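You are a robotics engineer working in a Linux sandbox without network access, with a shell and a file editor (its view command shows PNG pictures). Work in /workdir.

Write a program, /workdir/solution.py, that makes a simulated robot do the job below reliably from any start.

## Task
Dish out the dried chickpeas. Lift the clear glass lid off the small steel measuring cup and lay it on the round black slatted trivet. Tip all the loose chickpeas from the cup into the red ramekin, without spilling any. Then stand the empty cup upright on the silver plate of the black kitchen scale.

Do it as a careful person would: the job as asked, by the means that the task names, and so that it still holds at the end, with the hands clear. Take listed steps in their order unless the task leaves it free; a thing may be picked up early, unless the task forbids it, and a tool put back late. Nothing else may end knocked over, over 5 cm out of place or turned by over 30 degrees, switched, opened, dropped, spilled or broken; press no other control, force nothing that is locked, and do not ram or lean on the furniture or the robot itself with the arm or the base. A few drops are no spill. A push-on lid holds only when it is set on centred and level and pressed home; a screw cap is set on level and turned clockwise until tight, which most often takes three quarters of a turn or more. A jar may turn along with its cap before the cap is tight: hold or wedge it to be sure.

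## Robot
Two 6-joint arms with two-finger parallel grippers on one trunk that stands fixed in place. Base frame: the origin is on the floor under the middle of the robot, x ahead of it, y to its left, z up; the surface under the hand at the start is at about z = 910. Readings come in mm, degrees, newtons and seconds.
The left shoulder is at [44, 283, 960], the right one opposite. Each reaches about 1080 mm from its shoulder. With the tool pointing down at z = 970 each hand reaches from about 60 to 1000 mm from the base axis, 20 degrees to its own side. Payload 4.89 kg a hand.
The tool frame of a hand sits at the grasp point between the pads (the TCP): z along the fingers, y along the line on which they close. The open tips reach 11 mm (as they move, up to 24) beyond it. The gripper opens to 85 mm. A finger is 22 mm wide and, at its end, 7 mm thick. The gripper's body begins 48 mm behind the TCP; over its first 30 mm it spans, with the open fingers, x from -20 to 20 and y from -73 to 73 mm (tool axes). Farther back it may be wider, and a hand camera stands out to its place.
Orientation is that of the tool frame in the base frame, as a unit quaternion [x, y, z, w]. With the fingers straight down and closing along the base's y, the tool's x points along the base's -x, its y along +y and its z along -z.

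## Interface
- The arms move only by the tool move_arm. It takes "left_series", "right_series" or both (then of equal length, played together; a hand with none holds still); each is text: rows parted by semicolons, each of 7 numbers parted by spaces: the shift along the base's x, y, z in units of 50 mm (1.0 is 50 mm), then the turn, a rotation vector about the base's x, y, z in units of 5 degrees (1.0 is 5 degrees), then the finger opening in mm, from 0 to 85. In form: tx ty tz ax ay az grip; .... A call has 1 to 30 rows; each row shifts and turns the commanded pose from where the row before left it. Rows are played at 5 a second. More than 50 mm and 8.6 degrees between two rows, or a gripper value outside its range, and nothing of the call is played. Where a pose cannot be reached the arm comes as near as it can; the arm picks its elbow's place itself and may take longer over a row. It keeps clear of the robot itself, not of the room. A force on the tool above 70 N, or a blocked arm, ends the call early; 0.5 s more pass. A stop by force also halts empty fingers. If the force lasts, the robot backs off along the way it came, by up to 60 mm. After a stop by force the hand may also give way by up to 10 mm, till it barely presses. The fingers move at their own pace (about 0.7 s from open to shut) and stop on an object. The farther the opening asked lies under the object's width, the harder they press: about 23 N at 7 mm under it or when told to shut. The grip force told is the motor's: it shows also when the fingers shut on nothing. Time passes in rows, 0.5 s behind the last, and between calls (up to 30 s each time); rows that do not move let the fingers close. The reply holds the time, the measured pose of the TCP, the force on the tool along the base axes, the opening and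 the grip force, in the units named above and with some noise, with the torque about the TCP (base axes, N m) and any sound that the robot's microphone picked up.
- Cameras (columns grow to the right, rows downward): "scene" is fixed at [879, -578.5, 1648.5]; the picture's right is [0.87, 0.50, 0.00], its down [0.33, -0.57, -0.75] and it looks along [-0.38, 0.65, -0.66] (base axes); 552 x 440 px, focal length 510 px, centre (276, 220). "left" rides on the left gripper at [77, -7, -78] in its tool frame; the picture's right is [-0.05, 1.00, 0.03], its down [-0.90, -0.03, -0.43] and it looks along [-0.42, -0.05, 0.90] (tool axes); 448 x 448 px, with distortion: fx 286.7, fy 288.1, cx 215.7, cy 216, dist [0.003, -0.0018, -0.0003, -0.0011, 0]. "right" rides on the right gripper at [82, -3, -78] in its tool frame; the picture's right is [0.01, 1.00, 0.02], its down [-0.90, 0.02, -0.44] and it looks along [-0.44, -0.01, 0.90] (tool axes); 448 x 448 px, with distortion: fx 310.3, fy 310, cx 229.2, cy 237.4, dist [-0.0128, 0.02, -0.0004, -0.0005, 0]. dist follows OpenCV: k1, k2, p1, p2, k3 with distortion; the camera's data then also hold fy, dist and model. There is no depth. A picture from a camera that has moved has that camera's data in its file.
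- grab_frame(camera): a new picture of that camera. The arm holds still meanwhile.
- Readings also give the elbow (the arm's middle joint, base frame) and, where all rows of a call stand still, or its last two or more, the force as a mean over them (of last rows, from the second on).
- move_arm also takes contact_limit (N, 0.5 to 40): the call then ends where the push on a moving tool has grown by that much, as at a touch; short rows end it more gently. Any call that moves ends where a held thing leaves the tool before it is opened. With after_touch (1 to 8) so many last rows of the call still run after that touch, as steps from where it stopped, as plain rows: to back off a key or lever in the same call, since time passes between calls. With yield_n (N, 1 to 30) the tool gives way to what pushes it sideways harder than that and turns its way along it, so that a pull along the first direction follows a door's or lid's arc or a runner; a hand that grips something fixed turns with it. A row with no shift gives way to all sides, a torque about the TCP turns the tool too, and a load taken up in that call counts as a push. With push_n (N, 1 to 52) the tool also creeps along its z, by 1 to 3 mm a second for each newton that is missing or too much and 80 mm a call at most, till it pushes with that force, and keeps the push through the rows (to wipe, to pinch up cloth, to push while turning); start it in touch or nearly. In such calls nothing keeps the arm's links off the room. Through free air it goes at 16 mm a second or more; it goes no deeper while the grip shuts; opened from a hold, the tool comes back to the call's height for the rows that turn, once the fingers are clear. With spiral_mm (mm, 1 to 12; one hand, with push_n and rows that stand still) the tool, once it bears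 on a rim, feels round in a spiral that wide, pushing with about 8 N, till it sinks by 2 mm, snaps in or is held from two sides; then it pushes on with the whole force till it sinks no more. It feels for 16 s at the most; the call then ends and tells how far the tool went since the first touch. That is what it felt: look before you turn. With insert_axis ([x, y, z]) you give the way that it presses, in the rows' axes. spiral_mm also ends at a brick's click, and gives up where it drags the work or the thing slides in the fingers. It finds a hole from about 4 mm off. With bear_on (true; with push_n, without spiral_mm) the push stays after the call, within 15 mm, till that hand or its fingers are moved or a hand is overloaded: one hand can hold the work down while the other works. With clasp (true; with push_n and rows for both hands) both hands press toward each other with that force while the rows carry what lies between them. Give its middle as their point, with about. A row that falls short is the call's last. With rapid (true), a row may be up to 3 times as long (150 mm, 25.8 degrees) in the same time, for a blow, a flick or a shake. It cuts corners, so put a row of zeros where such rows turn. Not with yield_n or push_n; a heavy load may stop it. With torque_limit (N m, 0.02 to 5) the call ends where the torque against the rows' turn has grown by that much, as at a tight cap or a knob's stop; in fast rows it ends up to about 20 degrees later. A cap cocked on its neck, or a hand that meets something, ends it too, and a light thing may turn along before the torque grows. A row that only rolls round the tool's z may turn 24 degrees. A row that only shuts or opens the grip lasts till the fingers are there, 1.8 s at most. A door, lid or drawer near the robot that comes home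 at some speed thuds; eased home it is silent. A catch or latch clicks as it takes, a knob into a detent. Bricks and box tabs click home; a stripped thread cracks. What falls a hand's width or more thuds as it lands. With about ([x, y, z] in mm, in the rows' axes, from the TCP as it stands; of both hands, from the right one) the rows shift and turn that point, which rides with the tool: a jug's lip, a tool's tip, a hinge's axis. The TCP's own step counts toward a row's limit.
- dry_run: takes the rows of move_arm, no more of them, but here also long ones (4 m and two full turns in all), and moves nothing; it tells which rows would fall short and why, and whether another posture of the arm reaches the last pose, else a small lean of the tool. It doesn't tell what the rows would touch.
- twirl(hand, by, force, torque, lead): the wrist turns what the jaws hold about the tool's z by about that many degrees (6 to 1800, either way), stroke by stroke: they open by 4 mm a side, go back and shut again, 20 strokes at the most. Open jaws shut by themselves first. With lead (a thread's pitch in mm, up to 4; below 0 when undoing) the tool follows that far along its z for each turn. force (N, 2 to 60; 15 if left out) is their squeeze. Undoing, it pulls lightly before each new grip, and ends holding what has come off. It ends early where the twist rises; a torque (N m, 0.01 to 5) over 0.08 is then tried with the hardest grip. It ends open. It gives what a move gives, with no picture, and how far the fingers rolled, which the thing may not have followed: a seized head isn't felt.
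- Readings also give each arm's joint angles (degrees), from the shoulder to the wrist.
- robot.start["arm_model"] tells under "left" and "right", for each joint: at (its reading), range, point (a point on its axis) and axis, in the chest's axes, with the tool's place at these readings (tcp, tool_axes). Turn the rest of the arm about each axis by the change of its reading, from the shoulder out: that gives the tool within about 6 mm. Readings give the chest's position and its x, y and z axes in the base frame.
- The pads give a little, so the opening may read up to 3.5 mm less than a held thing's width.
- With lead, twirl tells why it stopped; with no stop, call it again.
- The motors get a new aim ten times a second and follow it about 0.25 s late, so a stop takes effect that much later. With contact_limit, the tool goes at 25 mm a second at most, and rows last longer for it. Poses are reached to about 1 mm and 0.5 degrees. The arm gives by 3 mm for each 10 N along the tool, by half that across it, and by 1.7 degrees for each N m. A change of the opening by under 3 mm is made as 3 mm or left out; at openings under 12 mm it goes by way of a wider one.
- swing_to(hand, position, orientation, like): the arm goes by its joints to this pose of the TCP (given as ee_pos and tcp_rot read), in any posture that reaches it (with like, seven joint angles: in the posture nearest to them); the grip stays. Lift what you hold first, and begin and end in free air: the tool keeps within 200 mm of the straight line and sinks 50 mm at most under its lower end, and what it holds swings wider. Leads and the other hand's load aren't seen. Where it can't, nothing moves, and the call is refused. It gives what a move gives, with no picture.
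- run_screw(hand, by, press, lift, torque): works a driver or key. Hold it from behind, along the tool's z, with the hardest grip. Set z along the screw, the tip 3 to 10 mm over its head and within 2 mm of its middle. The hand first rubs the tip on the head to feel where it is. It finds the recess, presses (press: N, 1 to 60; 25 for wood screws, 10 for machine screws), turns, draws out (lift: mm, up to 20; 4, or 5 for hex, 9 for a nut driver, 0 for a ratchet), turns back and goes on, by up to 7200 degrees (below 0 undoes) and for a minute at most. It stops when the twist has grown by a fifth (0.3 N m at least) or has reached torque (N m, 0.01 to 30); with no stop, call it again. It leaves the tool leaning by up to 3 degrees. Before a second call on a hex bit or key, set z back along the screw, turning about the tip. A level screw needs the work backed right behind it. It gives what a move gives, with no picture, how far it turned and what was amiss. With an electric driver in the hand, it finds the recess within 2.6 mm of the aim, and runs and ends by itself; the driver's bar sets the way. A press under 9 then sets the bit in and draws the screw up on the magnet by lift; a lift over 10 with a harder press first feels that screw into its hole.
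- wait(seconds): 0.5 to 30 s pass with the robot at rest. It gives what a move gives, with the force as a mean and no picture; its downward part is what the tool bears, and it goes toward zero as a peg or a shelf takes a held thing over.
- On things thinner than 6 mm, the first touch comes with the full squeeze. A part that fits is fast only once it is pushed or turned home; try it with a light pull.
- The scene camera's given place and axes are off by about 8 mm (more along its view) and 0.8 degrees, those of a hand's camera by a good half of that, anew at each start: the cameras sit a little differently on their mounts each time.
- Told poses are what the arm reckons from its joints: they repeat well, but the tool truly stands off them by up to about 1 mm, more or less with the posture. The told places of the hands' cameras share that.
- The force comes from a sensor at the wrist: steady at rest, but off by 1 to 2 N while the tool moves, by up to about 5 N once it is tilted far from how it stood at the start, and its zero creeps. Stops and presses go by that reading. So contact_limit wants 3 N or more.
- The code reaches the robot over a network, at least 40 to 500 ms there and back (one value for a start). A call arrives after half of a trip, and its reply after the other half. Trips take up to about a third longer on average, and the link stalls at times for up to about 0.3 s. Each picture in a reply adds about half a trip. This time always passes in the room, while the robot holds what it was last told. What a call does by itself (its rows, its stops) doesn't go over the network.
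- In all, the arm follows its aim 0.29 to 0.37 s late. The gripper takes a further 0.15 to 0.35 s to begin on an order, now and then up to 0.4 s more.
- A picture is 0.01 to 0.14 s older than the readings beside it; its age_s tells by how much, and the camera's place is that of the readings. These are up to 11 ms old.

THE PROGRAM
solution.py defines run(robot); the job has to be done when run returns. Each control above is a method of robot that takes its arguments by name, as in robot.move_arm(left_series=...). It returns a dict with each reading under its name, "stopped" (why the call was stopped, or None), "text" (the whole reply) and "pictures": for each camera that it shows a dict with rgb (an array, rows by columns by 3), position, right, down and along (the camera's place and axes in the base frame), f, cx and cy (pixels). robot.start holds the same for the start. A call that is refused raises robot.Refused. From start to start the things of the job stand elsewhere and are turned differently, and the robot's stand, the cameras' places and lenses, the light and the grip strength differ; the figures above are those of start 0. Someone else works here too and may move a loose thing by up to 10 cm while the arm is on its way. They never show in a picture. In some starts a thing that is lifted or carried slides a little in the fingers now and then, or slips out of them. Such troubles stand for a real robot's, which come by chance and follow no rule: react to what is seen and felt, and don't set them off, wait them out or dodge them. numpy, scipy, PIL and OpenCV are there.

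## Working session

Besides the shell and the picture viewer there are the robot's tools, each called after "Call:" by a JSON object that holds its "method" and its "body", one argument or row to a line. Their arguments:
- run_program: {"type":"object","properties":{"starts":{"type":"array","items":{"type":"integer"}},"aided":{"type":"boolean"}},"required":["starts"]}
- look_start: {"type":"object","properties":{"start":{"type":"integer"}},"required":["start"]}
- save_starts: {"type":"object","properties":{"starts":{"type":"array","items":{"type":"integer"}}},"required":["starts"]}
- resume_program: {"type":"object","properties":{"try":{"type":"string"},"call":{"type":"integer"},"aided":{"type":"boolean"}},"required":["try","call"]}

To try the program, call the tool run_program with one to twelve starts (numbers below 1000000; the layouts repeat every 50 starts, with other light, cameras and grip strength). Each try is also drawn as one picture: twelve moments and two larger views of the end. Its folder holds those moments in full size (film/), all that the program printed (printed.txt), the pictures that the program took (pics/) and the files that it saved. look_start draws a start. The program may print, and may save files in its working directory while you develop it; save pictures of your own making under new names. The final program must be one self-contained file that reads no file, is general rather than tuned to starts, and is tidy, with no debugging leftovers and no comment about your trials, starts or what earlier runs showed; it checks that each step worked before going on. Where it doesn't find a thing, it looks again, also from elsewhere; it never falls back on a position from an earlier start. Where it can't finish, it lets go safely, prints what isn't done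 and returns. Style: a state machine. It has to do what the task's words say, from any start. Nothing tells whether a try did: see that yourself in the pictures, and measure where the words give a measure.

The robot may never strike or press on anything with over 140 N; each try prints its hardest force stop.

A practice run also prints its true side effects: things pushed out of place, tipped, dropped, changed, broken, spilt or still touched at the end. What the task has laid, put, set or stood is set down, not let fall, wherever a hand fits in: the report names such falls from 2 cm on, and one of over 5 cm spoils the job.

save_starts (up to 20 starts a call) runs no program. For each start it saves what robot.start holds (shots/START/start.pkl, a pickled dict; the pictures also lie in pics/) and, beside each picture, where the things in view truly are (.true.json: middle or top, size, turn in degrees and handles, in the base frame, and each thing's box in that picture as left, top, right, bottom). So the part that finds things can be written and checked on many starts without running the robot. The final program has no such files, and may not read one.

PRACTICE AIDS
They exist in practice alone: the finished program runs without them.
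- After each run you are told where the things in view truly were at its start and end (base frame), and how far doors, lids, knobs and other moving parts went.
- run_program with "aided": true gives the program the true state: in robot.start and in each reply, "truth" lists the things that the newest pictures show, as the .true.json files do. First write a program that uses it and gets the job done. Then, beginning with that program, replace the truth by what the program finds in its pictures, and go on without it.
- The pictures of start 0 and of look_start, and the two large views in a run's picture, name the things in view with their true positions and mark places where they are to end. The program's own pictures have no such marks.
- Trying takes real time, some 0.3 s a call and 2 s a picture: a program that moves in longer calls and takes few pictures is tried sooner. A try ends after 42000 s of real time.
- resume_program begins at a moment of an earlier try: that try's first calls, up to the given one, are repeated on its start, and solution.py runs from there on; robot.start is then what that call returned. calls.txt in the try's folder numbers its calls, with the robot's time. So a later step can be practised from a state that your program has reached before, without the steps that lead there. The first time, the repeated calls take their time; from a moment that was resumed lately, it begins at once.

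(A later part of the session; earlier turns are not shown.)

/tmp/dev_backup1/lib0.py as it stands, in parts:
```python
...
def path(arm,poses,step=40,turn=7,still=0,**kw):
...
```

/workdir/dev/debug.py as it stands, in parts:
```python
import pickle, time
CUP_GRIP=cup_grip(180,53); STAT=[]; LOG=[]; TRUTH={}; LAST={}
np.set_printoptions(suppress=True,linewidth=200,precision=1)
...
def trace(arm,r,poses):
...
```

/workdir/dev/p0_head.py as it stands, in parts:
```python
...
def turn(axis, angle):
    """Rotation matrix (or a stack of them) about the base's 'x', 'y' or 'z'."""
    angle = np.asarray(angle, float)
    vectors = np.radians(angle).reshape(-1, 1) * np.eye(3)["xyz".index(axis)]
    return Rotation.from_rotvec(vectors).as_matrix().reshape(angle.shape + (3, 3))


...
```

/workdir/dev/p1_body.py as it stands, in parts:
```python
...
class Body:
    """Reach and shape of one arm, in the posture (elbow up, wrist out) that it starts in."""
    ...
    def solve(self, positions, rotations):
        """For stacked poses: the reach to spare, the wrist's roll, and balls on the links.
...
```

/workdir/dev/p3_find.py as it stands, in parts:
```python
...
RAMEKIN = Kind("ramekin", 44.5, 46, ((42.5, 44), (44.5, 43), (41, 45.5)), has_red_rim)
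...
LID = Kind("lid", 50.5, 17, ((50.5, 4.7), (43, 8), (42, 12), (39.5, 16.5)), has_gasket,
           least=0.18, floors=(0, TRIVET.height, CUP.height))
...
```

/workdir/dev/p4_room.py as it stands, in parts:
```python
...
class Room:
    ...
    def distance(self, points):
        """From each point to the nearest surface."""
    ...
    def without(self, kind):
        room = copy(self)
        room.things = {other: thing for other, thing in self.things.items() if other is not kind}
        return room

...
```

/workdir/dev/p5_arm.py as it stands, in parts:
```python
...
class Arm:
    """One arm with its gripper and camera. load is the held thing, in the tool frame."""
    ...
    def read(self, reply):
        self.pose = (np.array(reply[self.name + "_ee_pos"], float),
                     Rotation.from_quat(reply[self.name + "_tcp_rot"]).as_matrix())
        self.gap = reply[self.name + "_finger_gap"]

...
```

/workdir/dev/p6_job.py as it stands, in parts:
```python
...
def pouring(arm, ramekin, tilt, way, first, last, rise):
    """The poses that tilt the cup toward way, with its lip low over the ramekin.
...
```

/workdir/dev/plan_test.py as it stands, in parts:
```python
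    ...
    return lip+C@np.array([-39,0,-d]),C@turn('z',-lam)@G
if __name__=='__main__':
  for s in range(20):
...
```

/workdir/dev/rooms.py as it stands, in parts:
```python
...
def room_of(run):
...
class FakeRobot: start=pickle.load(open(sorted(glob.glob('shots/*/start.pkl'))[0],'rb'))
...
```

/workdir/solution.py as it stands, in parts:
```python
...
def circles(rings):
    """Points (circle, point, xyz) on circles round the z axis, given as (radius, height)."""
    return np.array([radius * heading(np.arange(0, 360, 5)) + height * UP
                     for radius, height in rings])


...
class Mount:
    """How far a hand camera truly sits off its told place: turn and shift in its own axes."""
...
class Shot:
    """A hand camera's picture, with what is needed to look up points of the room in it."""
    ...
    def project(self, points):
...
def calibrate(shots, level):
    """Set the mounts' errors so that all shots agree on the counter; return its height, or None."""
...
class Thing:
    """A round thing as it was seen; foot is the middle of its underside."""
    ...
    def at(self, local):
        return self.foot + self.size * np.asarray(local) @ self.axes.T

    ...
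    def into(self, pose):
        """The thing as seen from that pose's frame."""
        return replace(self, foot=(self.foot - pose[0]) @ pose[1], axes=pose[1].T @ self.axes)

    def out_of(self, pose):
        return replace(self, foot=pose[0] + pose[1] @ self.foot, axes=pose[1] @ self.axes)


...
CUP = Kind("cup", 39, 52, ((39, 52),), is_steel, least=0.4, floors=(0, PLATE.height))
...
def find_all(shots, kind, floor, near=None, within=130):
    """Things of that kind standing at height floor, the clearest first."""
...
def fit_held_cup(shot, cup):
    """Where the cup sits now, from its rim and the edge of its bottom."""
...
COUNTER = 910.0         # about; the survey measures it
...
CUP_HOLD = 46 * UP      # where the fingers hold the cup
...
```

Call:
{"method": "run_program", "body": {
  "starts": [840,1446]
}}

```text
start 840: the program ran to its end; ended at 214 s after 97 calls; force stops 0; side effects: none; picture: runs/030_start840/film.png
truly, at the start (base frame, mm): glass jar lid middle [488.0, 27.0, 976.0], turned -84.0 degrees; trivet top [495.0, 285.0, 933.0], turned 83.0 degrees; measuring cup middle [493.0, -15.0, 941.0], turned -84.0 degrees; ramekin middle [789.0, 116.0, 938.0], turned 103.0 degrees; scale plate top [945.0, -47.0, 935.0], turned -94.0 degrees; trivet middle [495.0, 285.0, 924.0], turned 83.0 degrees; hot plate dial middle [676.0, 378.0, 983.0], turned to 0.0 degrees (shut 0.0, open 165.0); coconut oil bowl middle [528.0, -210.0, 950.0], turned -84.0 degrees; coconut oil lump middle [517.0, -199.0, 928.0]; pot holder middle [459.0, 559.0, 921.0], turned -88.0 degrees; coconut oil lump middle [515.0, -231.0, 926.0]; shallow saucepan middle [753.0, 495.0, 1032.0], turned 136.0 degrees; coconut oil lump middle [552.0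, -218.0, 928.0]; coconut oil lump middle [543.0, -235.0, 927.0]; lavender bottle cap middle [549.0, -327.0, 976.0], turned -97.0 degrees; ribbed glass bowl middle [653.0, -90.0, 960.0], turned -68.0 degrees
truly, at the end (base frame, mm): glass jar lid middle [496.0, 286.0, 942.0], turned -84.0 degrees; trivet top [495.0, 285.0, 933.0], turned 83.0 degrees; measuring cup middle [910.0, -25.0, 961.0], turned 149.0 degrees; ramekin middle [789.0, 116.0, 938.0], turned 103.0 degrees; scale plate top [945.0, -47.0, 935.0], turned -94.0 degrees; pot holder middle [459.0, 559.0, 921.0], turned -88.0 degrees; teaspoon middle [501.0, -635.0, 922.0], turned 76.0 degrees; lavender bottle cap middle [549.0, -327.0, 976.0], turned -97.0 degrees; spoon middle [572.0, -576.0, 924.0], turned 80.0 degrees; tea tree bottle cap middle [606.0, -362.0, 976.0], turned -57.0 degrees; lavender oil bottle middle [549.0, -327.0, 947.0], turned -97.0 degrees
truly, parts that move: hot plate dial turns from 0 (shut) to 165 (open) degrees: 0 at the start, 0 to 0 on the way, 0 at the end; scale tare button slides from 0 (shut) to 2 (open) mm: -0 at the start, -0 to -0 on the way, -0 at the end; scale power button slides from 0 (shut) to 2 (open) mm: -0 at the start, -0 to -0 on the way, -0 at the end
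The job is done.

start 1446: the program ran to its end; ended at 227 s after 98 calls; force stops 0; side effects: none; picture: runs/030_start1446/film.png
truly, at the start (base frame, mm): glass jar lid middle [484.0, -26.0, 974.0], turned -93.0 degrees; trivet top [487.0, 203.0, 931.0], turned 115.0 degrees; measuring cup middle [482.0, -69.0, 939.0], turned -93.0 degrees; ramekin middle [680.0, -41.0, 936.0], turned 35.0 degrees; scale plate top [900.0, -173.0, 933.0], turned -112.0 degrees; coconut oil bowl middle [488.0, -267.0, 948.0], turned -93.0 degrees; coconut oil lump middle [479.0, -254.0, 926.0]; coconut oil lump middle [472.0, -286.0, 924.0]; trivet middle [487.0, 203.0, 922.0], turned 115.0 degrees; coconut oil lump middle [499.0, -293.0, 925.0]; coconut oil lump middle [511.0, -278.0, 926.0]; lavender bottle cap middle [536.0, -379.0, 974.0], turned -98.0 degrees; ribbed glass bowl middle [621.0, -172.0, 958.0], turned -102.0 degrees
truly, at the end (base frame, mm): glass jar lid middle [488.0, 202.0, 940.0], turned -96.0 degrees; trivet top [487.0, 203.0, 931.0], turned 115.0 degrees; measuring cup middle [891.0, -213.0, 959.0], turned -102.0 degrees; ramekin middle [680.0, -41.0, 936.0], turned 35.0 degrees; scale plate top [900.0, -173.0, 933.0], turned -112.0 degrees; tea tree bottle cap middle [522.0, -431.0, 974.0], turned -38.0 degrees; teaspoon middle [418.0, -638.0, 921.0], turned 56.0 degrees; lavender bottle cap middle [536.0, -379.0, 974.0], turned -98.0 degrees; tea tree oil bottle middle [522.0, -431.0, 945.0], turned -38.0 degrees; spoon middle [484.0, -670.0, 922.0], turned 44.0 degrees; lavender oil bottle middle [536.0, -379.0, 945.0], turned -98.0 degrees; pot holder middle [534.0, 426.0, 919.0], turned -108.0 degrees; lotion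 jar lid middle [612.0, -636.0, 960.0], turned -80.0 degrees; timer dial middle [563.0, -711.0, 961.0], turned to 0.0 degrees (shut 0.0, open 355.0)
truly, parts that move: scale power button slides from 0 (shut) to 2 (open) mm: -0 at the start, -0 to -0 on the way, -0 at the end; scale tare button slides from 0 (shut) to 2 (open) mm: -0 at the start, -0 to -0 on the way, -0 at the end; timer dial turns from 0 (shut) to 355 (open) degrees: 0 at the start, 0 to 0 on the way, 0 at the end; hot plate dial turns from 0 (shut) to 165 (open) degrees: 0 at the start, 0 to 0 on the way, 0 at the end; top island chest drawer slides from 0 (shut) to 475 (open) mm: 0 at the start, 0 to 0 on the way, 0 at the end
The job is done.
```

```bash
cd /workdir && python - <<'EOF'
from PIL import Image, ImageDraw, ImageOps
import glob
r=sorted(glob.glob('runs/029_start840/pics/*_right.png'))[-12:]
A=Image.new('RGB',(448*4,448*3))
for i,f in enumerate(r):
    im=Image.open(f).convert('RGB'); ImageDraw.Draw(im).text((5,5),f[-13:],fill='yellow'); A.paste(im,((i%4)*448,(i//4)*448))
A.save('dev/m840.png')
EOF
cat runs/029_start840/pics/093_right.json; ls runs/029_start840; ls runs/029_start1446/pics | grep right.png | tail -14; sed -n '/STATE pour/,/STATE stand/p' runs/030_start840/trace.txt | cut -c1-130
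```

```text
{"position": [801.0, 31.7, 1026.4], "right": [-0.9952, -0.0926, -0.0297], "down": [-0.0651, 0.4079, 0.9108], "along": [-0.0722, 0.9084, -0.4119], "f": 269.9, "cx": 214.5, "cy": 229.3, "fy": 269.3, "dist": [0.0342, -0.0029, -0.0013, 0.0007, 0], "model": "radial", "age_s": 0.137}calls.txt
film
film.png
pics
printed.txt
solution.py
087_right.png
090_right.png
098_right.png
106_right.png
108_right.png
113_right.png
119_right.png
123_right.png
125_right.png
129_right.png
131_right.png
135_right.png
137_right.png
144_right.png
STATE pour
choice pour 2544 11.72 15.00
travel 15 15.02 mid [530.  45. 112.]
  r 134.90 30 [ 526.   42. 1029.] err 1.32 gap 78.10 F [1.1, -1.7, -1.3]   
  r 141.80 30 [ 650.  140. 1031.] err 1.35 gap 78.10 F [0.5, 0.2, -0.5]   
  r 143.20 3 [ 656.  145. 1030.] err 0.60 gap 78.10 F [0.8, 0.8, -0.7]   
  shot 25 held [-1.6 -0.2  6.2] [-1.  -0.3] 0.35
  seen ramekin [788.2 117.4 916.4] size 0.99 lean 0.00 yaw 0.00 score 0.56 looks 2.18 second 0.00 
choice pour 2545 15.00 15.00
plan [280. -60.   0.  30.]
travel 2 15.86 mid [780. 170. 108.]
  r 147.20 10 [ 780.  170. 1025.] err 0.32 gap 78.10 F [0.9, 0.9, -0.7]   
  r 153.00 25 [ 782.  157. 1017.] err 0.78 gap 78.10 F [-0.2, 0.8, -0.4]   
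  shot 26 held [-3.  -0.5  8. ] [-3.  1.] 0.33
confirm ramekin 0.84 1.23
  r 156.80 14 [ 783.  142. 1008.] err 1.05 gap 78.10 F [-0.7, 1.0, 0.1]   
  shot 27 held [-5.2 -0.1  9.2] [-4.5  1. ] 0.28
choice pour 34 11.72 11.72
plan [280. -60.   0.   5.]
  r 163.80 29 [ 786.  126. 1009.] err 1.06 gap 78.10 F [-0.6, 1.4, 1.9]   
  shot 28 held [-3.5 -0.6  7.1] [-3.   0.4] 0.42
left over 23.74
  r 171.10 23 [ 782.  162. 1022.] err 0.60 gap 77.60 F [-0.1, 1.0, -0.3]   
  shot 29 held [-1.4 -0.6  7.2] [-4.4  2.1] 0.40
arrived 8107.40
  r 176.00 19 [ 780.  170. 1024.] err 0.66 gap 77.60 F [0.4, 0.9, -0.4]   
STATE decide
STATE stand_cup
```

View /workdir/dev/m840.png

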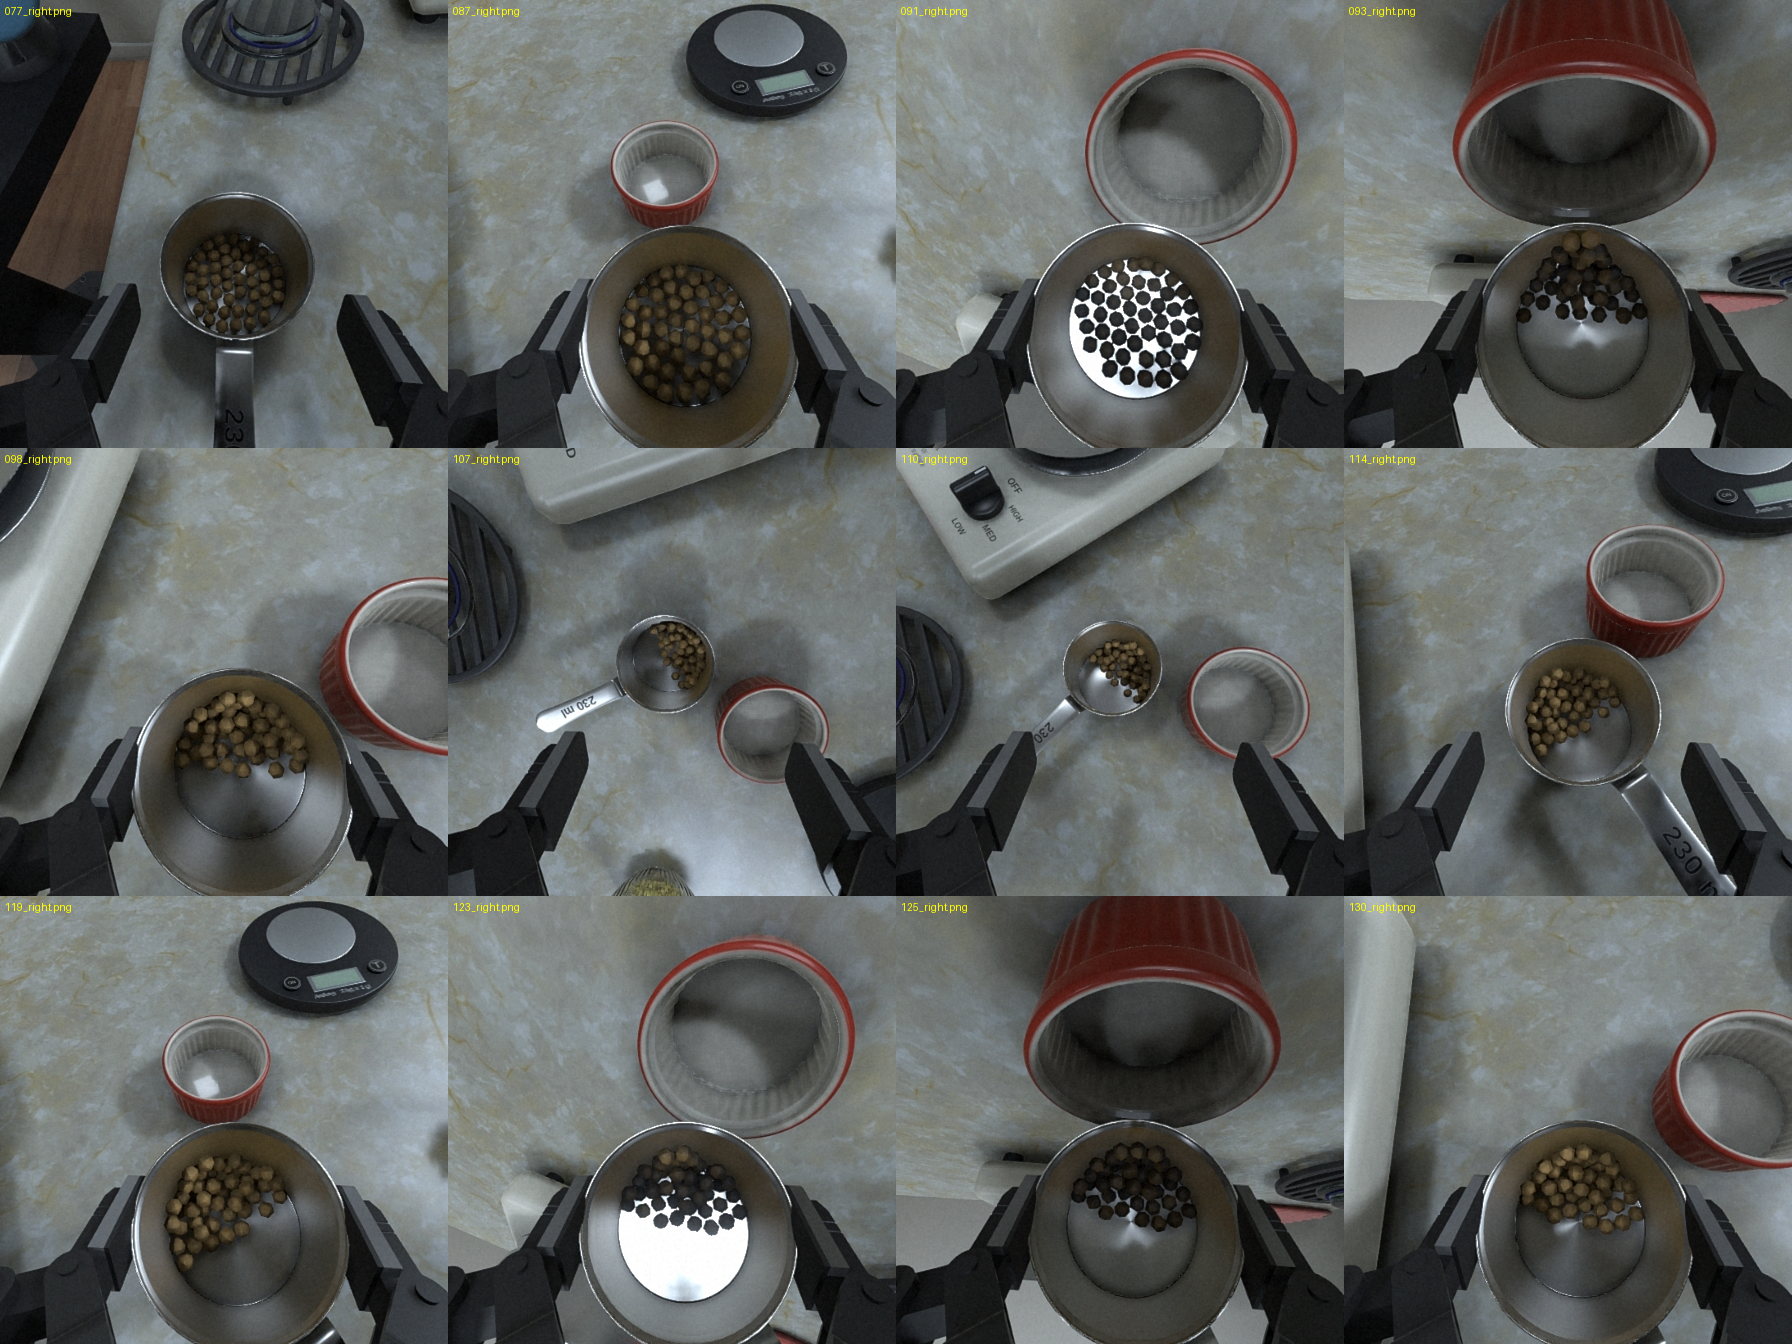

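```bash
cd /workdir && cat > dev/replay.py <<'EOF'
import sys,glob,json,os; sys.path.insert(0,'/workdir')
import numpy as np, cv2
from PIL import Image
import solution as S
from solution import *
def load(run):
    "all hand pictures of a run as (name, arm, picture, tool pose)"
    out=[]; cam={}
    for f in sorted(glob.glob(f'/workdir/runs/{run}/pics/*.png')):
        n,arm=os.path.basename(f)[:-4].split('_')
        if arm=='scene': continue
        p=json.load(open(f[:-3]+'json')); p['rgb']=np.array(Image.open(f).convert('RGB'))
        out.append((n,arm,p))
    return out
def frame(p): return np.array(p['position']),np.array([p[k] for k in('right','down','along')]).T
def with_tools(run,ref):
    L=pickle.load(open(f'/workdir/runs/{ref}/log.pkl','rb')); M={}
    for _,arm,p,pose,*_ in L:
        c,A=frame(p); M.setdefault(arm,((c-pose[0])@pose[1],pose[1].T@A))
    mounts={a:Mount() for a in M}; shots=[]
    for n,arm,p in load(run):
        if n=='000': continue
        c,A=frame(p); R=Rotation.from_matrix(A@M[arm][1].T).as_matrix()
        s=Shot(p,mounts[arm],(c-R@M[arm][0],R)); s.n=n; shots.append(s)
    level=calibrate(shots[:14],COUNTER)
    return shots,level
def draw(shot,cup,txt=''):
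    im=cv2.resize(shot.rgb.astype(np.uint8),None,fx=2,fy=2)
    for ring in cup.at(circles([(39.2,52),(36.5,52),(35.5,1)])):
        for q in shot.project(ring)[::2]: cv2.circle(im,tuple(int(v) for v in (q*2+.5).round()),1,(0,255,0),-1)
    im=im[400:,180:760].copy(); cv2.putText(im,txt,(3,18),0,.5,(255,255,0),1); return im
def say(l): return '%s %s %.2f'%(CUP_GRIP@l.top,(CUP_GRIP@l.axes)[:2,2]*57.3,l.score)
if __name__=='__main__':
    shots,level=with_tools('029_start840','030_start840'); by={s.n:s for s in shots}; ims=[]
    print([s.n for s in shots])
    for seen,seq in ((shots[-14:-12],['087','091','093','098']),([by['107'],by['110']],['119','123','125','130'])):
        c=find_all(seen,CUP,level,seen[0].tool[0])[0]; print('size',c.size)
        l=Thing(CUP,-CUP_GRIP.T@CUP_HOLD*c.size,CUP_GRIP.T,c.size)
        for n in seq:
            s=by[n]; l=fit_held_cup(s,l.out_of(s.tool)).into(s.tool); print(n,say(l)); ims.append(draw(s,l.out_of(s.tool),n+' '+say(l)))
    Image.fromarray(np.vstack([np.hstack(ims[:4]),np.hstack(ims[4:])])).resize((1856,794)).save('/workdir/dev/r840.png')
EOF
sed -i 's/CUP_GRIP=cup_grip(180,53)/CUP_GRIP=cup_grip(180,53)/' dev/debug.py; python dev/replay.py
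```

```text
['003', '006', '008', '011', '013', '015', '018', '022', '025', '027', '030', '032', '034', '037', '040', '043', '045', '053', '055', '063', '065', '068', '072', '074', '077', '087', '091', '093', '098', '107', '110', '114', '119', '123', '125', '130']
size 1.0036439524173173
087 [-0.8 -1.4  6.9] [-2.3 -0.5] 0.38
091 [-0.6 -1.4  9.2] [-6.5  1.5] 0.37
093 [-2.2 -0.5  9.4] [-8.6  1.1] 0.31
098 [-0.8 -0.9  8. ] [-10.3   2.2] 0.28
size 1.0031623921119723
119 [-1.6 -0.7  8.7] [-6.7 -2.4] 0.26
123 [-3.6 -1.4  9.5] [-6.6 -0.6] 0.29
125 [-2.2 -1.1  8.6] [-10.9   0.3] 0.29
130 [-3.4 -0.4  9. ] [-7.   0.6] 0.25
```

View /workdir/dev/r840.png

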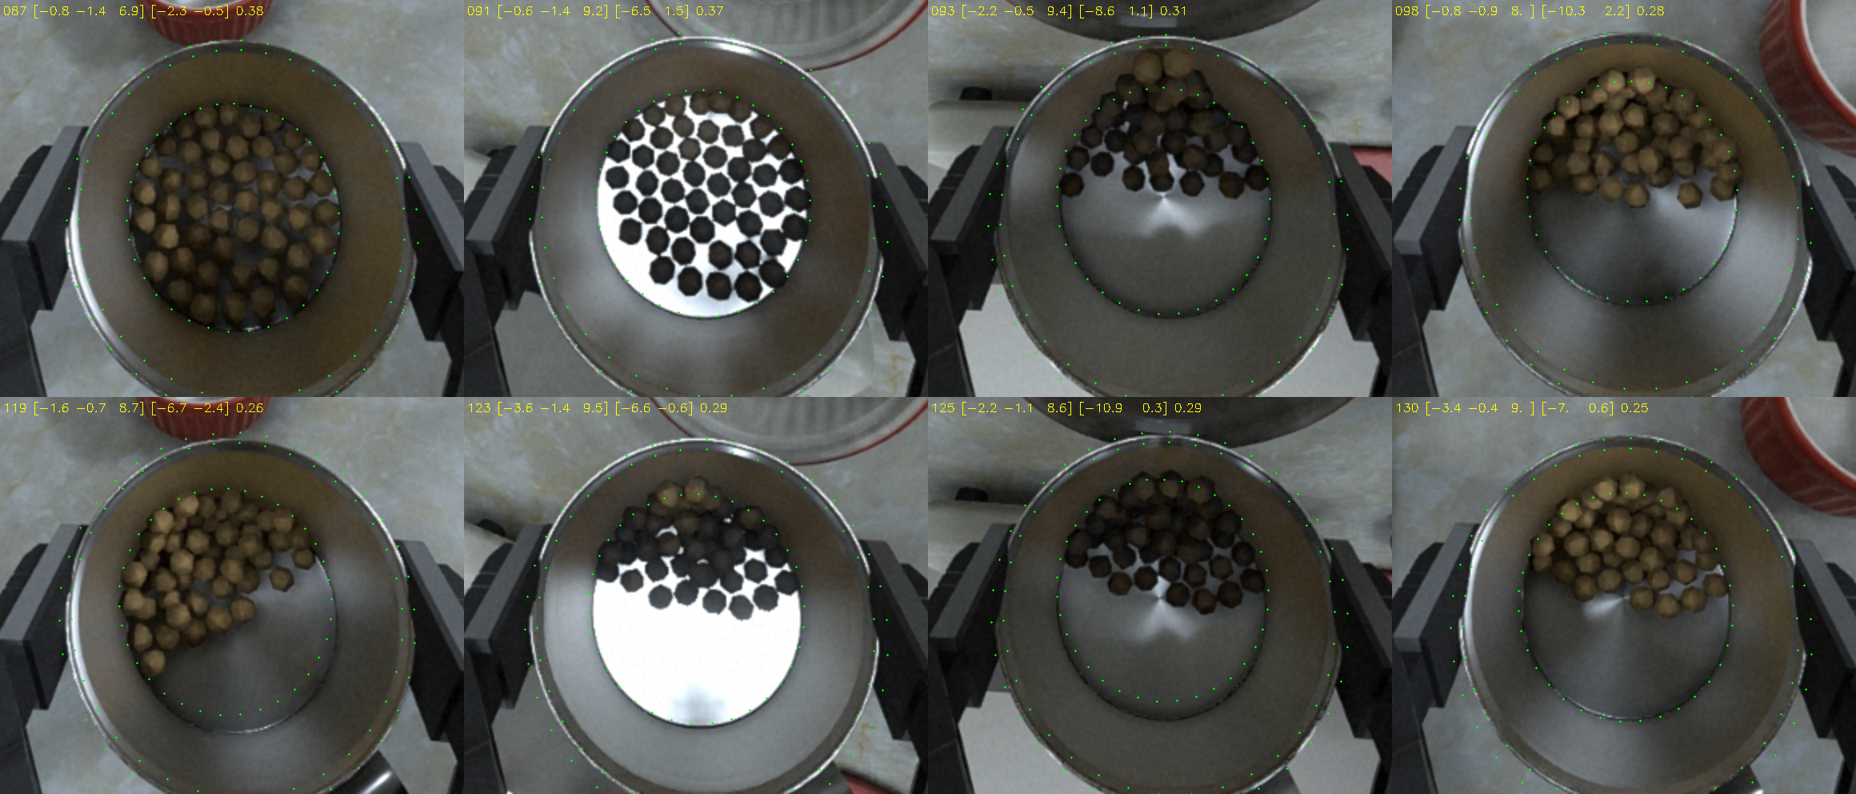

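```bash
cd /workdir && cat dev/t_chain.py dev/chain.sh; sed -n 1,45p dev/plan_test.py; python - <<'EOF'
import glob,re
for f in sorted(glob.glob('/workdir/runs/02[1567]_*/trace.txt')):
    v=[re.search(r'held \[.*?\] \[(.*?)\]',l) for l in open(f)]
    v=[float(m.group(1).split()[0]) for m in v if m]
    print(f.split('/')[3][9:],' '.join('%.0f'%x for x in v if x>-25),end=' | ')
EOF
```

```text
exec(open('dev/rooms.py').read())
OUT=[]
def note(*a):
    if a[0]=='choice': OUT.append('%s:%.0f'%(a[1].split()[0],a[3]))
    if a[0]=='plan': OUT.append(str(a[1]))
    if a[0]=='travel' and (a[1]>3 or a[2]<12): OUT.append('T%d/%.0f/h%.0f'%(a[1],a[2],a[4][2]))
    if a[0]=='TROUBLE': OUT.append('!!'+str(a[1]))
    if a[0]=='STATE' and a[1]=='move_cup': OUT.append('MOVE')
def judge(*a): pass
def play(self,poses,**k):
    self.pose=poses[-1]; self.gap=79; return 'touch' if k else None
Arm.play=play; Arm.look=lambda s:None
def feel(self,pose,step=2.5,force=4):
    self.pose=(pose[0]+(9*UP if step==2 else 7*UP if step==2.5 else 0),pose[1]); return True
Arm.feel=feel
Job.spot=lambda s,shots,kind,w:s.room.things[kind]; Job.confirm=lambda s,a,t,tol:t
with_handle=lambda s,c:c; refine=lambda s,t,**k:t; grainy_area=lambda s,v:0 if v.kind is CUP else 5000
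FakeRobot.wait=lambda **k:None
rng=np.random.default_rng(int(sys.argv[2]) if len(sys.argv)>2 else 0); mode=sys.argv[1]
_print=print; print=lambda *a:OUT.append('OK' if 'is done' in a[0] else '')
def one(n):
    OUT.clear(); run=ALL[n]; room=room_of(run); rng=np.random.default_rng([n,int(sys.argv[2])])
    T=TT(pickle.load(open(run+'/log.pkl','rb'))[0][-1]); yaw=T['measuring cup']['yaw'] if 'measuring cup' in T else -88
    k={'r':RAMEKIN,'c':LID,'p':PLATE,'t':TRIVET,'y':LID}.get(mode)
    if mode=='y': yaw=rng.uniform(-180,180)
    for _ in range(500 if k else 0):
        t=room.things[k]; f=t.foot+rng.uniform(40,100)*heading(rng.uniform(0,360)); p=np.append(f[:2],room.level+10)
        bl=[x for x in [*room.without(k).things.values(),*room.others]]
        if f[0]>370 and min(apart(f,x.foot)-x.radius-x.kind.skirt for x in bl)>t.radius+t.kind.skirt+5 and room.to_clutter[tuple(((f[:2]-room.chart.low)/2).astype(int))]>t.radius-5: room.things[k]=replace(t,foot=f); break
    room.things[CUP]=Thing(CUP,room.things[LID].foot-52*UP,turn('z',yaw))
    J=Job(FakeRobot); J.room=room; J.TRIES=4; t0=time.process_time(); J.run()
    return '%2d %2.0fs '%(n,time.process_time()-t0)+' '.join(OUT)
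import multiprocessing as mp
with mp.Pool(2) as p:
    for l in p.map(one,sorted(ALL)):
        if len(sys.argv)<4 or '!!' in l: _print(l)
export OMP_NUM_THREADS=1; for m in $1; do for s in $2; do echo "$m$s:" ; python dev/t_chain.py $m $s q 2>&1 | tail -4 | sed 's/stand:33 //g; s/pour:15 //g; s/take:10 //; s/\.//g; s/  */ /g; s/the right arm finds //g' | cut -c1-130; done; done
import pickle,json,sys,time
exec(open('dev/p0_head.py').read()); exec(open('dev/p1_body.py').read())
def load(s):
    T={}
    for c in ['scene','left','right']:
        for t in json.load(open(f'shots/{s}/pics/000_{c}.true.json'))['things']:
            T[t['name']+('T' if 'top' in t else '')]=t
    return T,pickle.load(open(f'shots/{s}/start.pkl','rb'))
class Room:
    def __init__(s,T):
        s.z=T['measuring cup']['foot_top_z'][0]; s.c=[]
        lid=np.array(T['glass jar lid']['centre']); s.R=turn('z',T['measuring cup']['yaw']+90)
        for n,r,h,d in [('ribbed glass bowl',72,90,(140,-120)),('coconut oil bowl',64,69,(14,-240)),('shea butter bowl',64,69,(150,-305)),('ramekin',45,46,0),('trivetT',90,18,0),('trivetT',51,35,0),('scale plateT',110,20,0),('lavender oil bottle',30,70,(20,-365))]:
            c=T[n].get('centre',T[n].get('top')) if n in T else lid+s.R@[*d,0]
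            s.c.append([c[0],c[1],r,h])
        s.c=np.array(s.c); s.hp=lid+s.R@[318,380,0]
    def distance(s,P):
        h=P[...,2]-s.z; d=h.copy()
        for x,y,r,t in s.c: d=np.minimum(d,np.hypot(np.maximum(apart(P,[x,y])-r,0),np.maximum(h-t,0)))
        q=np.maximum(np.abs((P-s.hp)@s.R)[...,:2]-[148,112],0)
        d=np.minimum(d,np.hypot(np.linalg.norm(q,axis=-1),np.maximum(h-75,0)))
        return np.minimum(d,np.hypot(np.maximum(apart(P,s.hp+[43,0,0])-98,0),np.maximum(h-128,0)))
def pourposes(ram,th,u,lam,a,up=0,d=7,back=15):
    G=turn('z',180)@turn('y',a)@DOWN
    C=turn('z',u)@turn('y',th)
    h=6+np.maximum(0,np.minimum(52*np.cos(np.radians(th)),30/np.tan(np.radians(np.maximum(th,1)))))+up
    lip=ram+h[...,None]*UP-back*heading(u)
    return lip+C@np.array([-39,0,-d]),C@turn('z',-lam)@G
if __name__=='__main__':
  for s in range(20):
    T,d=load(s); room=Room(T); B=Body(d['arm_model']['right'],np.array(d['chest position']),np.array([80,0,-78.]))
    ram=np.array(T['ramekin']['centre'])+[0,0,23]; sc=np.array(T['scale plateT']['top']); cup=np.array(T['glass jar lid']['centre'])-[0,0,9]
    out=f'{s} dist {apart(ram,B.base):.0f} '
    for a in (45,50,55):
        G=turn('z',180)@turn('y',a)@DOWN
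        th,u,lam=np.meshgrid([85,100,116.],np.arange(60,340,10.),np.arange(-60,61,10.),indexing='ij')
        p,R=pourposes(ram,th.ravel(),u.ravel(),lam.ravel(),a)
        g=B.clearance(p,R,room)[0].reshape(th.shape).min(0)
        gl=g[:17];i=np.unravel_index(gl.argmax(),gl.shape)
        us=np.arange(-90,180,5.); gs=B.clearance(np.tile(sc+45*UP,(len(us),1)),turn('z',us)@G,room)[0]; gs[us<20]=-99
        ug=T['measuring cup']['yaw']+180+np.array([-35,-30,-20,-10.]); gg=B.clearance(np.tile(cup-7*UP,(4,1)),turn('z',ug)@G,room)[0]
        out+=f'| a{a} pour {gl.max():.0f} u{u[0][i]:.0f} l{lam[0][i]:.0f} n{(gl>12).sum()} ({g[17:].max():.0f}) place {gs.max():.0f} u{us[gs.argmax()]:.0f} grasp {gg.round()}'
    print(out)
104 -2 -2 -1 -1 -2 -0 -2 | 107 -1 -3 -4 -5 -5 -6 -5 -5 | 109 -0 -4 -6 -3 -4 -6 -6 | 112 -1 -2 -2 -1 -0 -1 -2 | 118 -4 -6 -10 -8 -6 -7 -8 | 20 -3 -6 -6 -5 -8 -10 -11 | 21 -2 -5 -5 -4 -4 -4 -3 | 22 0 -2 -4 -1 -1 -0 -1 | 23 -0 -2 -4 -1 -0 -1 -3 | 24 -1 -4 -11 -11 -11 -11 -11 | 25 -1 -2 -2 -1 -1 -2 -1 | 26 -1 -2 -4 -0 -0 -1 1 | 27 -1 -2 -3 -2 -2 -1 -2 | 28 -1 -2 -4 -1 -0 -2 -3 | 29 -4 -8 -8 -7 -10 -12 -13 | 30 -2 -8 -10 -9 -9 -11 -11 | 31 -1 -2 -5 -1 -1 -2 -2 | 32 -1 -3 -1 0 -0 1 1 | 33 -2 -3 -4 -2 -3 -8 -8 | 34 -1 -2 -2 -0 -3 -4 -4 | 35 -0 -2 -0 0 1 -1 -1 | 36 -2 -4 -5 -4 -5 -6 -6 | 200 -1 -2 -0 -1 -3 -3 -5 | 201 -2 -3 -7 -2 -2 -2 -2 -2 | 203 -1 -1 -1 0 1 1 1 | 206 -4 -7 -6 -6 -6 -5 -5 | 208 -1 -2 -2 -1 -2 -2 -2 | 210 -1 -6 -6 -5 -5 -5 -6 | 211 -1 -3 -8 -3 -1 -0 -0 | 213 -1 -1 -5 -2 -0 -0 0 | 214 -2 -2 -3 -0 -0 -0 -1 | 215 -2 -2 -6 -2 -2 0 -1 | 216 -1 -2 -5 -2 -1 -2 -2 | 217 -2 -3 -5 -2 -2 -1 -1 | 319 -2 -2 -5 -2 -1 0 -0 | 320 -1 -1 -3 -4 -2 -4 -5 -5 | 322 -3 -4 -7 -3 -3 -7 -9 | 324 -0 -1 -1 0 1 1 1 -0 | 325 -2 -4 -6 -6 -6 -9 -9 | 327 -1 -2 -4 -0 -0 0 0 | 329 -4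 -8 -10 -8 -8 -8 -8 | 331 -2 -2 -2 -0 -1 -2 -2 | 332 -0 -2 -1 -0 -1 -2 -2 | 333 -1 -2 -3 -0 -4 -7 -8 | 334 -1 -2 -2 -1 -2 -2 -2 | 335 1 0 -1 1 2 2 2 | 
```

```bash
cd /workdir && cat dev/rooms.py; cat > dev/t_swing.py <<'EOF'
exec(open('dev/rooms.py').read())
def note(*a): pass
room=room_of('/workdir/runs/030_start840'); arm=Arm(FakeRobot,'right'); ram=room.things[RAMEKIN]; room=room.without(LID).without(CUP)
L=pickle.load(open('/workdir/runs/030_start840/log.pkl','rb')); _,a,p,pose,*_=L[0]; cam=(np.array(p['position'])-pose[0])@pose[1]; print(cam,arm.camera)
arm.body=Body(FakeRobot.start['arm_model']['right'],np.array(FakeRobot.start['chest position']),cam)
tilts=np.array([60,70,80,85,90,94,98,102,106,109,112,115,119])
for s,top in ((0,(0,0,6)),(5,(-1,0,7)),(10,(-2,0,9)),(15,(-3,0,9))):
    ax=CUP_GRIP.T@turn('y',-s); arm.load=Thing(CUP,CUP_GRIP.T@np.array(top)-52*ax[:,2],ax@turn('z',180))
    for rise in (0,30):
        P,R=pouring(arm,ram,tilts,280,-60,0,rise)
        b=arm.body.balls; c=P[:,None]+np.einsum('nij,kj->nki',R,b[:,:3]); d=room.distance(c)-b[:,3]
        sp,_,links=arm.body.solve(P,R)
        print(s,rise,'gap',d.min(1).round(),'ball',d.argmin(1),'spare',sp.min().round(),'cam over counter',(c[:,-2,2]-29-room.level).min().round())
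EOF
python dev/t_swing.py
```

```text
exec(open('dev/common.py').read())
def room_of(run):
    c=f'/tmp/room_{os.path.basename(run)}.pkl'
    K={k.name:k for k in (LID,CUP,RAMEKIN,TRIVET,PLATE,*BYSTANDERS)}
    if not os.path.exists(c):
        S,M,lv=(load2 if os.path.exists(run+'/cal.pkl') else loadlog)(run); S=S[:14]
        things={k:find_all(S,k,lv+f)[0] for k,f in((PLATE,0),(TRIVET,0),(RAMEKIN,0),(LID,52))}
        r=Room(S,lv,things); enc=lambda t:(t.kind.name,t.foot,t.size)
        pickle.dump((lv,[enc(t) for t in things.values()],[enc(t) for t in r.others],r.to_clutter),open(c,'wb'))
    lv,T,O,tc=pickle.load(open(c,'rb')); dec=lambda t:Thing(K[t[0]],t[1],np.eye(3),t[2])
    r=Room.__new__(Room); r.level=lv; r.things={K[t[0]]:dec(t) for t in T}; r.others=[dec(t) for t in O]; r.to_clutter=tc; r.chart=Chart(2.0)
    return r
class FakeRobot: start=pickle.load(open(sorted(glob.glob('shots/*/start.pkl'))[0],'rb'))
ALL={}
for run in sorted(glob.glob('runs/*')):
    if os.path.exists(run+'/log.pkl') and int(run[5:8]) not in (2,3,6,7,10,11,12,13,14,15,22,23): ALL[int(run.split('start')[1])%50]=run
for _r in ALL.values(): room_of(_r)
[ 81.07  -1.49 -79.79] [ 81.3   -2.19 -78.21]Traceback (most recent call last):
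  File "/workdir/dev/t_swing.py", line 8, in <module>
    ax=CUP_GRIP.T@turn('y',-s); arm.load=Thing(CUP,CUP_GRIP.T@np.array(top)-52*ax[:,2],ax@turn('z',180))
       ^^^^^^^^
NameError: name 'CUP_GRIP' is not defined
```

```bash
cd /workdir && cat dev/common.py | head -20; sed -i '2a CUP_GRIP=cup_grip(180,53); np.set_printoptions(linewidth=220)' dev/t_swing.py; python dev/t_swing.py | sed 's/\.//g'
```

```text
import pickle,glob,sys,time,os
STAT=[]
for f in sorted(glob.glob('/workdir/dev/p[0-9]_*.py')): exec(compile(open(f).read(),f,'exec'))
sys.path.insert(0,'/workdir/dev'); from mont import mont
np.set_printoptions(suppress=True,linewidth=200,precision=2)
def TT(tr): return {t['name']+('T' if 'top' in t else ''):t for t in tr}
def loadlog(run):
    L=pickle.load(open(run+'/log.pkl','rb')); M={'left':Mount(),'right':Mount()}; S=[]
    for tag,name,pic,pose,gap,tr in L:
        s=Shot(pic,M[name],pose); s.tag,s.name,s.T,s.gap=tag,name,TT(tr),gap; S.append(s)
    lv=None
    if os.path.exists(f'dev/cal/{os.path.basename(run)}.pkl'):
        lv,M['left'].error,M['right'].error=pickle.load(open(f'dev/cal/{os.path.basename(run)}.pkl','rb'))
    return S,M,lv
RUNS=sorted(glob.glob('runs/00[45]_*'),key=lambda r:int(r.split('start')[1]))
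def note(*a): pass
def load2(run):
    L=pickle.load(open(run+'/log.pkl','rb')); M={'left':Mount(),'right':Mount()}; S=[]
    lv,M['left'].error,M['right'].error=pickle.load(open(run+'/cal.pkl','rb'))
    for tag,name,pic,pose,load,tr in L:
[ 8107  -149 -7979] [ 813   -219 -7821]
0 0 gap [33 35 37 35 33 33 34 34 33 31 25 19 12] ball [ 6  6  6  0  6  6  6  0  0 18 18 18 18] spare 140 cam over counter 190
0 30 gap [33 35 37 35 33 33 34 34 33 37 37 36 37] ball [ 6  6  6  0  6  6  6  0  0 18 18 18 18] spare 140 cam over counter 490
5 0 gap [33 35 37 35 33 33 34 34 28 23 18 13  8] ball [ 6  6  6  0  6  0  6  0 18 18 18 18 18] spare 60 cam over counter 90
5 30 gap [33 35 37 35 33 33 34 34 28 28 28 29 29] ball [ 6  6  6  0  6  0  6  0 18 18 18 18 18] spare 60 cam over counter 380
10 0 gap [32 35 37 35 33 34 34 29 22 17 14  9  0] ball [ 6  6  6  6  6  6  0 18 18 18 18 18 18] spare -440 cam over counter 00
10 30 gap [32 35 37 35 33 34 34 29 22 22 23 23 25] ball [ 6  6  6  6  6  6  0 18 18 18 18 18 18] spare -440 cam over counter 280
15 0 gap [32 35 37 35 34 34 28 22 17 11  5 -1 -9] ball [ 6  6  0  0  6 18 18 18 18 18 18 18 18] spare -930 cam over counter -90
15 30 gap [32 35 37 35 34 34 28 22 17 17 18 19 21] ball [ 6  6  0  0  6 18 18 18 18 18 18 18 18] spare -930 cam over counter 180
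```

```bash
cd /workdir && python - <<'EOF'
import pickle,glob
d=pickle.load(open(sorted(glob.glob('shots/*/start.pkl'))[0],'rb'))
m=d['arm_model']['right']
for k in m: print(k,m[k])
EOF
cat dev/t_reach.py | head -40; for i in 1 2 3 4 5 6; do echo "--- x$i"; head -c 900 dev/x$i.py; done
```

```text
at [29.56, -5.33, 0.0, 82.33, 77.13, 89.83, 29.56]
range [[-170.0, 170.0], [-95.0, 112.0], [0.0, 0.0], [2.0, 164.0], [-66.0, 273.0], [-170.0, 170.0], [-175.0, 175.0]]
point [[60.0, -420.0, 0.0], [-8.1, -300.0, 0.0], [-8.1, -300.0, 0.0], [22.2, -433.4, 423.2], [354.5, -244.9, 511.3], [291.8, -134.5, 511.3], [378.8, -84.8, 411.5]]
axis [[0.0, 0.0, 1.0], [-0.4934, 0.8698, 0.0], [0.0, 0.0, 0.0], [-0.4934, 0.8698, 0.0], [0.4934, -0.8698, 0.0], [-0.8698, -0.4934, -0.0021], [0.0004, 0.0035, -1.0]]
slides [False, False, False, False, False, False, False]
tcp [378.9, -84.3, 269.5]
tool_axes [[-1.0, 0.0, -0.0004], [0.0, 1.0, 0.0035], [0.0004, 0.0035, -1.0]]
exec(open('dev/rooms.py').read())
rows=[]
for n in sorted(ALL):
    r=room_of(ALL[n]); t=open(ALL[n]+'/trace.txt').read() if os.path.exists(ALL[n]+'/trace.txt') else ''
    import re
    m=re.search(r'seen cup .* yaw (-[5-9]\d\.\d+|-1[01]\d\.\d+)',t)
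    T=TT(pickle.load(open(ALL[n]+'/log.pkl','rb'))[0][-1])
    yaw=T['measuring cup']['yaw'] if 'measuring cup' in T else float(m[1])
    c=r.things[LID].foot; R=turn('z',yaw+90)
    print(n,'cup',c[:2].round(),yaw,'ram',r.things[RAMEKIN].foot[:2].round(),((r.things[RAMEKIN].foot-c)@R)[:2].round(),'plate',r.things[PLATE].foot[:2].round(),((r.things[PLATE].foot-c)@R)[:2].round())
arm=Arm(FakeRobot,'right'); room=room_of(ALL[5])
cup=Thing(CUP,room.things[LID].foot-52*UP,turn('z',-83)); del room.things[LID]
arm.pose=(cup.at(CUP_HOLD),cup.axes@cup_grip(-32,53)); arm.load=cup.into(arm.pose)
for y in range(260,40,-30):
    s=''
    for x in range(760,1000,20):
        ram=room.things[RAMEKIN]=Thing(RAMEKIN,np.array([x,y,room.level]),np.eye(3))
        try: s+='%4d'%plan_pouring(arm,ram,room)[0]
        except Trouble: s+='   .'
    print('%4d'%y,s)
--- x1

def run(robot):
    robot=Spy(robot); st=dict(robot.start); st['pictures']={n:robot.grab_frame(camera=n)['pictures'][n] for n in('left','right')}
    st['arm_model']=MODEL; robot.start=st
    J=Job(robot); J.right.let_go(); J.right.shift(60*UP); J.to_do.discard(LAY)
    J.left.mount.error,J.right.mount.error=np.array(CAL[1]),np.array(CAL[2]); shots=[]
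    for arm in (J.right,J.left):
        J.make_way(arm)
        for x,y,yaw,slant in SURVEY: arm.follow([arm.viewing(np.array([x,arm.side*y,COUNTER]),facing(arm.side*yaw,slant),440)]); shots.append(arm.look())
    J.room=Room(shots,CAL[0],{k:find_all(shots,k,CAL[0]+f)[0] for k,f in((PLATE,0),(TRIVET,0),(RAMEKIN,0),(LID,18),(CUP,0))})
    J.survey=J.decide; J.run()

MODEL={'left': {'at': [2.84, -5.23, 0.0, 80.8, 75.47, 89.99, 2.84], 'range': [[-170.0, 170.0], [-95.0, 112.0], [0.0, 0.0], [2.0, 164.0], [-66.0, 273.0], [-170.0, 170.0], [-175.--- x2

_follow=Arm.follow
def follow(self,poses,step=40,swing=7):
    if len(poses)!=len(TIPPING) or step!=5: return _follow(self,poses,step,swing)
    for k in range(2,len(poses),3):
        _follow(self,poses[max(k-2,0):k+1],step,swing); load=self.load
        note('EXP',grainy_area(self.look(),self.held),self.held.lean,TRUTH['measuring cup']['tilt']); self.load=load
Arm.follow=follow
--- x3


# experiment: force a steep grasp first
_take = Job.take_cup
def take_cup(self):
    if not hasattr(self, 'forced'):
        self.forced = True
        self.failures[self.take_cup] = 100
        try:
            return _take(self)
        finally:
            self.failures[self.take_cup] = 0
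    return _take(self)
Job.take_cup = take_cup
--- x4


# experiment: let the lid fall on the way
_lay = Job.lay_lid
def lay_lid(self):
    if not hasattr(self, 'forced'):
        self.forced = True
        arm = self.left
        t = self.room.things[TRIVET].foot; p = arm.pose[0]
        u = heading(bearing(t - p)); D = apart(t, p)
        T = TRUTH['ramekin']['centre']
        s = {722: D - 65, 623: D - 90, 822: D - 110, 517: 35, 635: 50, 618: 65, 615: 80, 647: D - 78}.get(round(T[0]), 60)
        note('DROP at', s, 'of', D)
        arm.shift(s * u)
        g = arm.grip; arm.grip = 85; load = arm.load; arm.load = None
        arm.play([arm.pose] * 2)
        arm.grip = g; arm.load = load
        arm.play([arm.pose] * 2)
    return _lay(self)
Job.lay_lid = lay_lid
def take_cup(self):
    return self.finish
Job.take_cup = take_cup
--- x5


# experiment: let the lid fall on the way, and shift beliefs
_lay = Job.lay_lid
def lay_lid(self):
    if not hasattr(self, 'forced'):
        self.forced = True
        arm = self.left
        t = self.room.things[TRIVET].foot; p = arm.pose[0]
        u = heading(bearing(t - p)); D = apart(t, p)
        T = TRUTH['ramekin']['centre']
        s = {623: D - 90, 822: D - 110, 517: D - 120, 618: D - 100}.get(round(T[0]))
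        self.rng = np.random.default_rng(round(T[0]))
        if s:
            note('DROP at', s, 'of', D)
            arm.shift(s * u)
            g = arm.grip; arm.grip = 85; load = arm.load; arm.load = None
            arm.play([arm.pose] * 2)
            arm.grip = g; arm.load = load
            arm.play([arm.pose] * 2)
    return _lay(self)
Job.lay_lid = lay_lid
_locate = Job.locate; DONE = set()
def locate(self, arm, kind, rotations, distance):
    if kind not in D--- x6


# experiment: the first three tries at standing the cup fail
_stand = Job.stand_cup
def stand_cup(self):
    if self.tries[self.stand_cup] <= 3:
        raise Trouble("forced")
    return _stand(self)
Job.stand_cup = stand_cup
```

```bash
cd /workdir && for f in $(grep -l "^EXP" runs/*/trace.txt); do echo $f | cut -d/ -f2; grep "^EXP" $f | awk '{printf "%d@%.0f/%.0f ",$2,$3,$4}'; echo; done
```

```text
018_start101
3577@87/91 2932@92/95 2964@98/99 2963@101/102 2957@103/104 800@107/107 0@110/111 0@113/113 19@117/117 
018_start66
3397@88/91 2747@95/96 2790@98/99 2905@100/102 2875@103/105 834@107/108 0@110/111 0@114/114 0@116/117 
018_start69
3559@86/91 2966@91/95 2984@93/98 2952@96/101 2958@99/104 614@107/107 0@110/110 0@114/114 0@117/116 
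```

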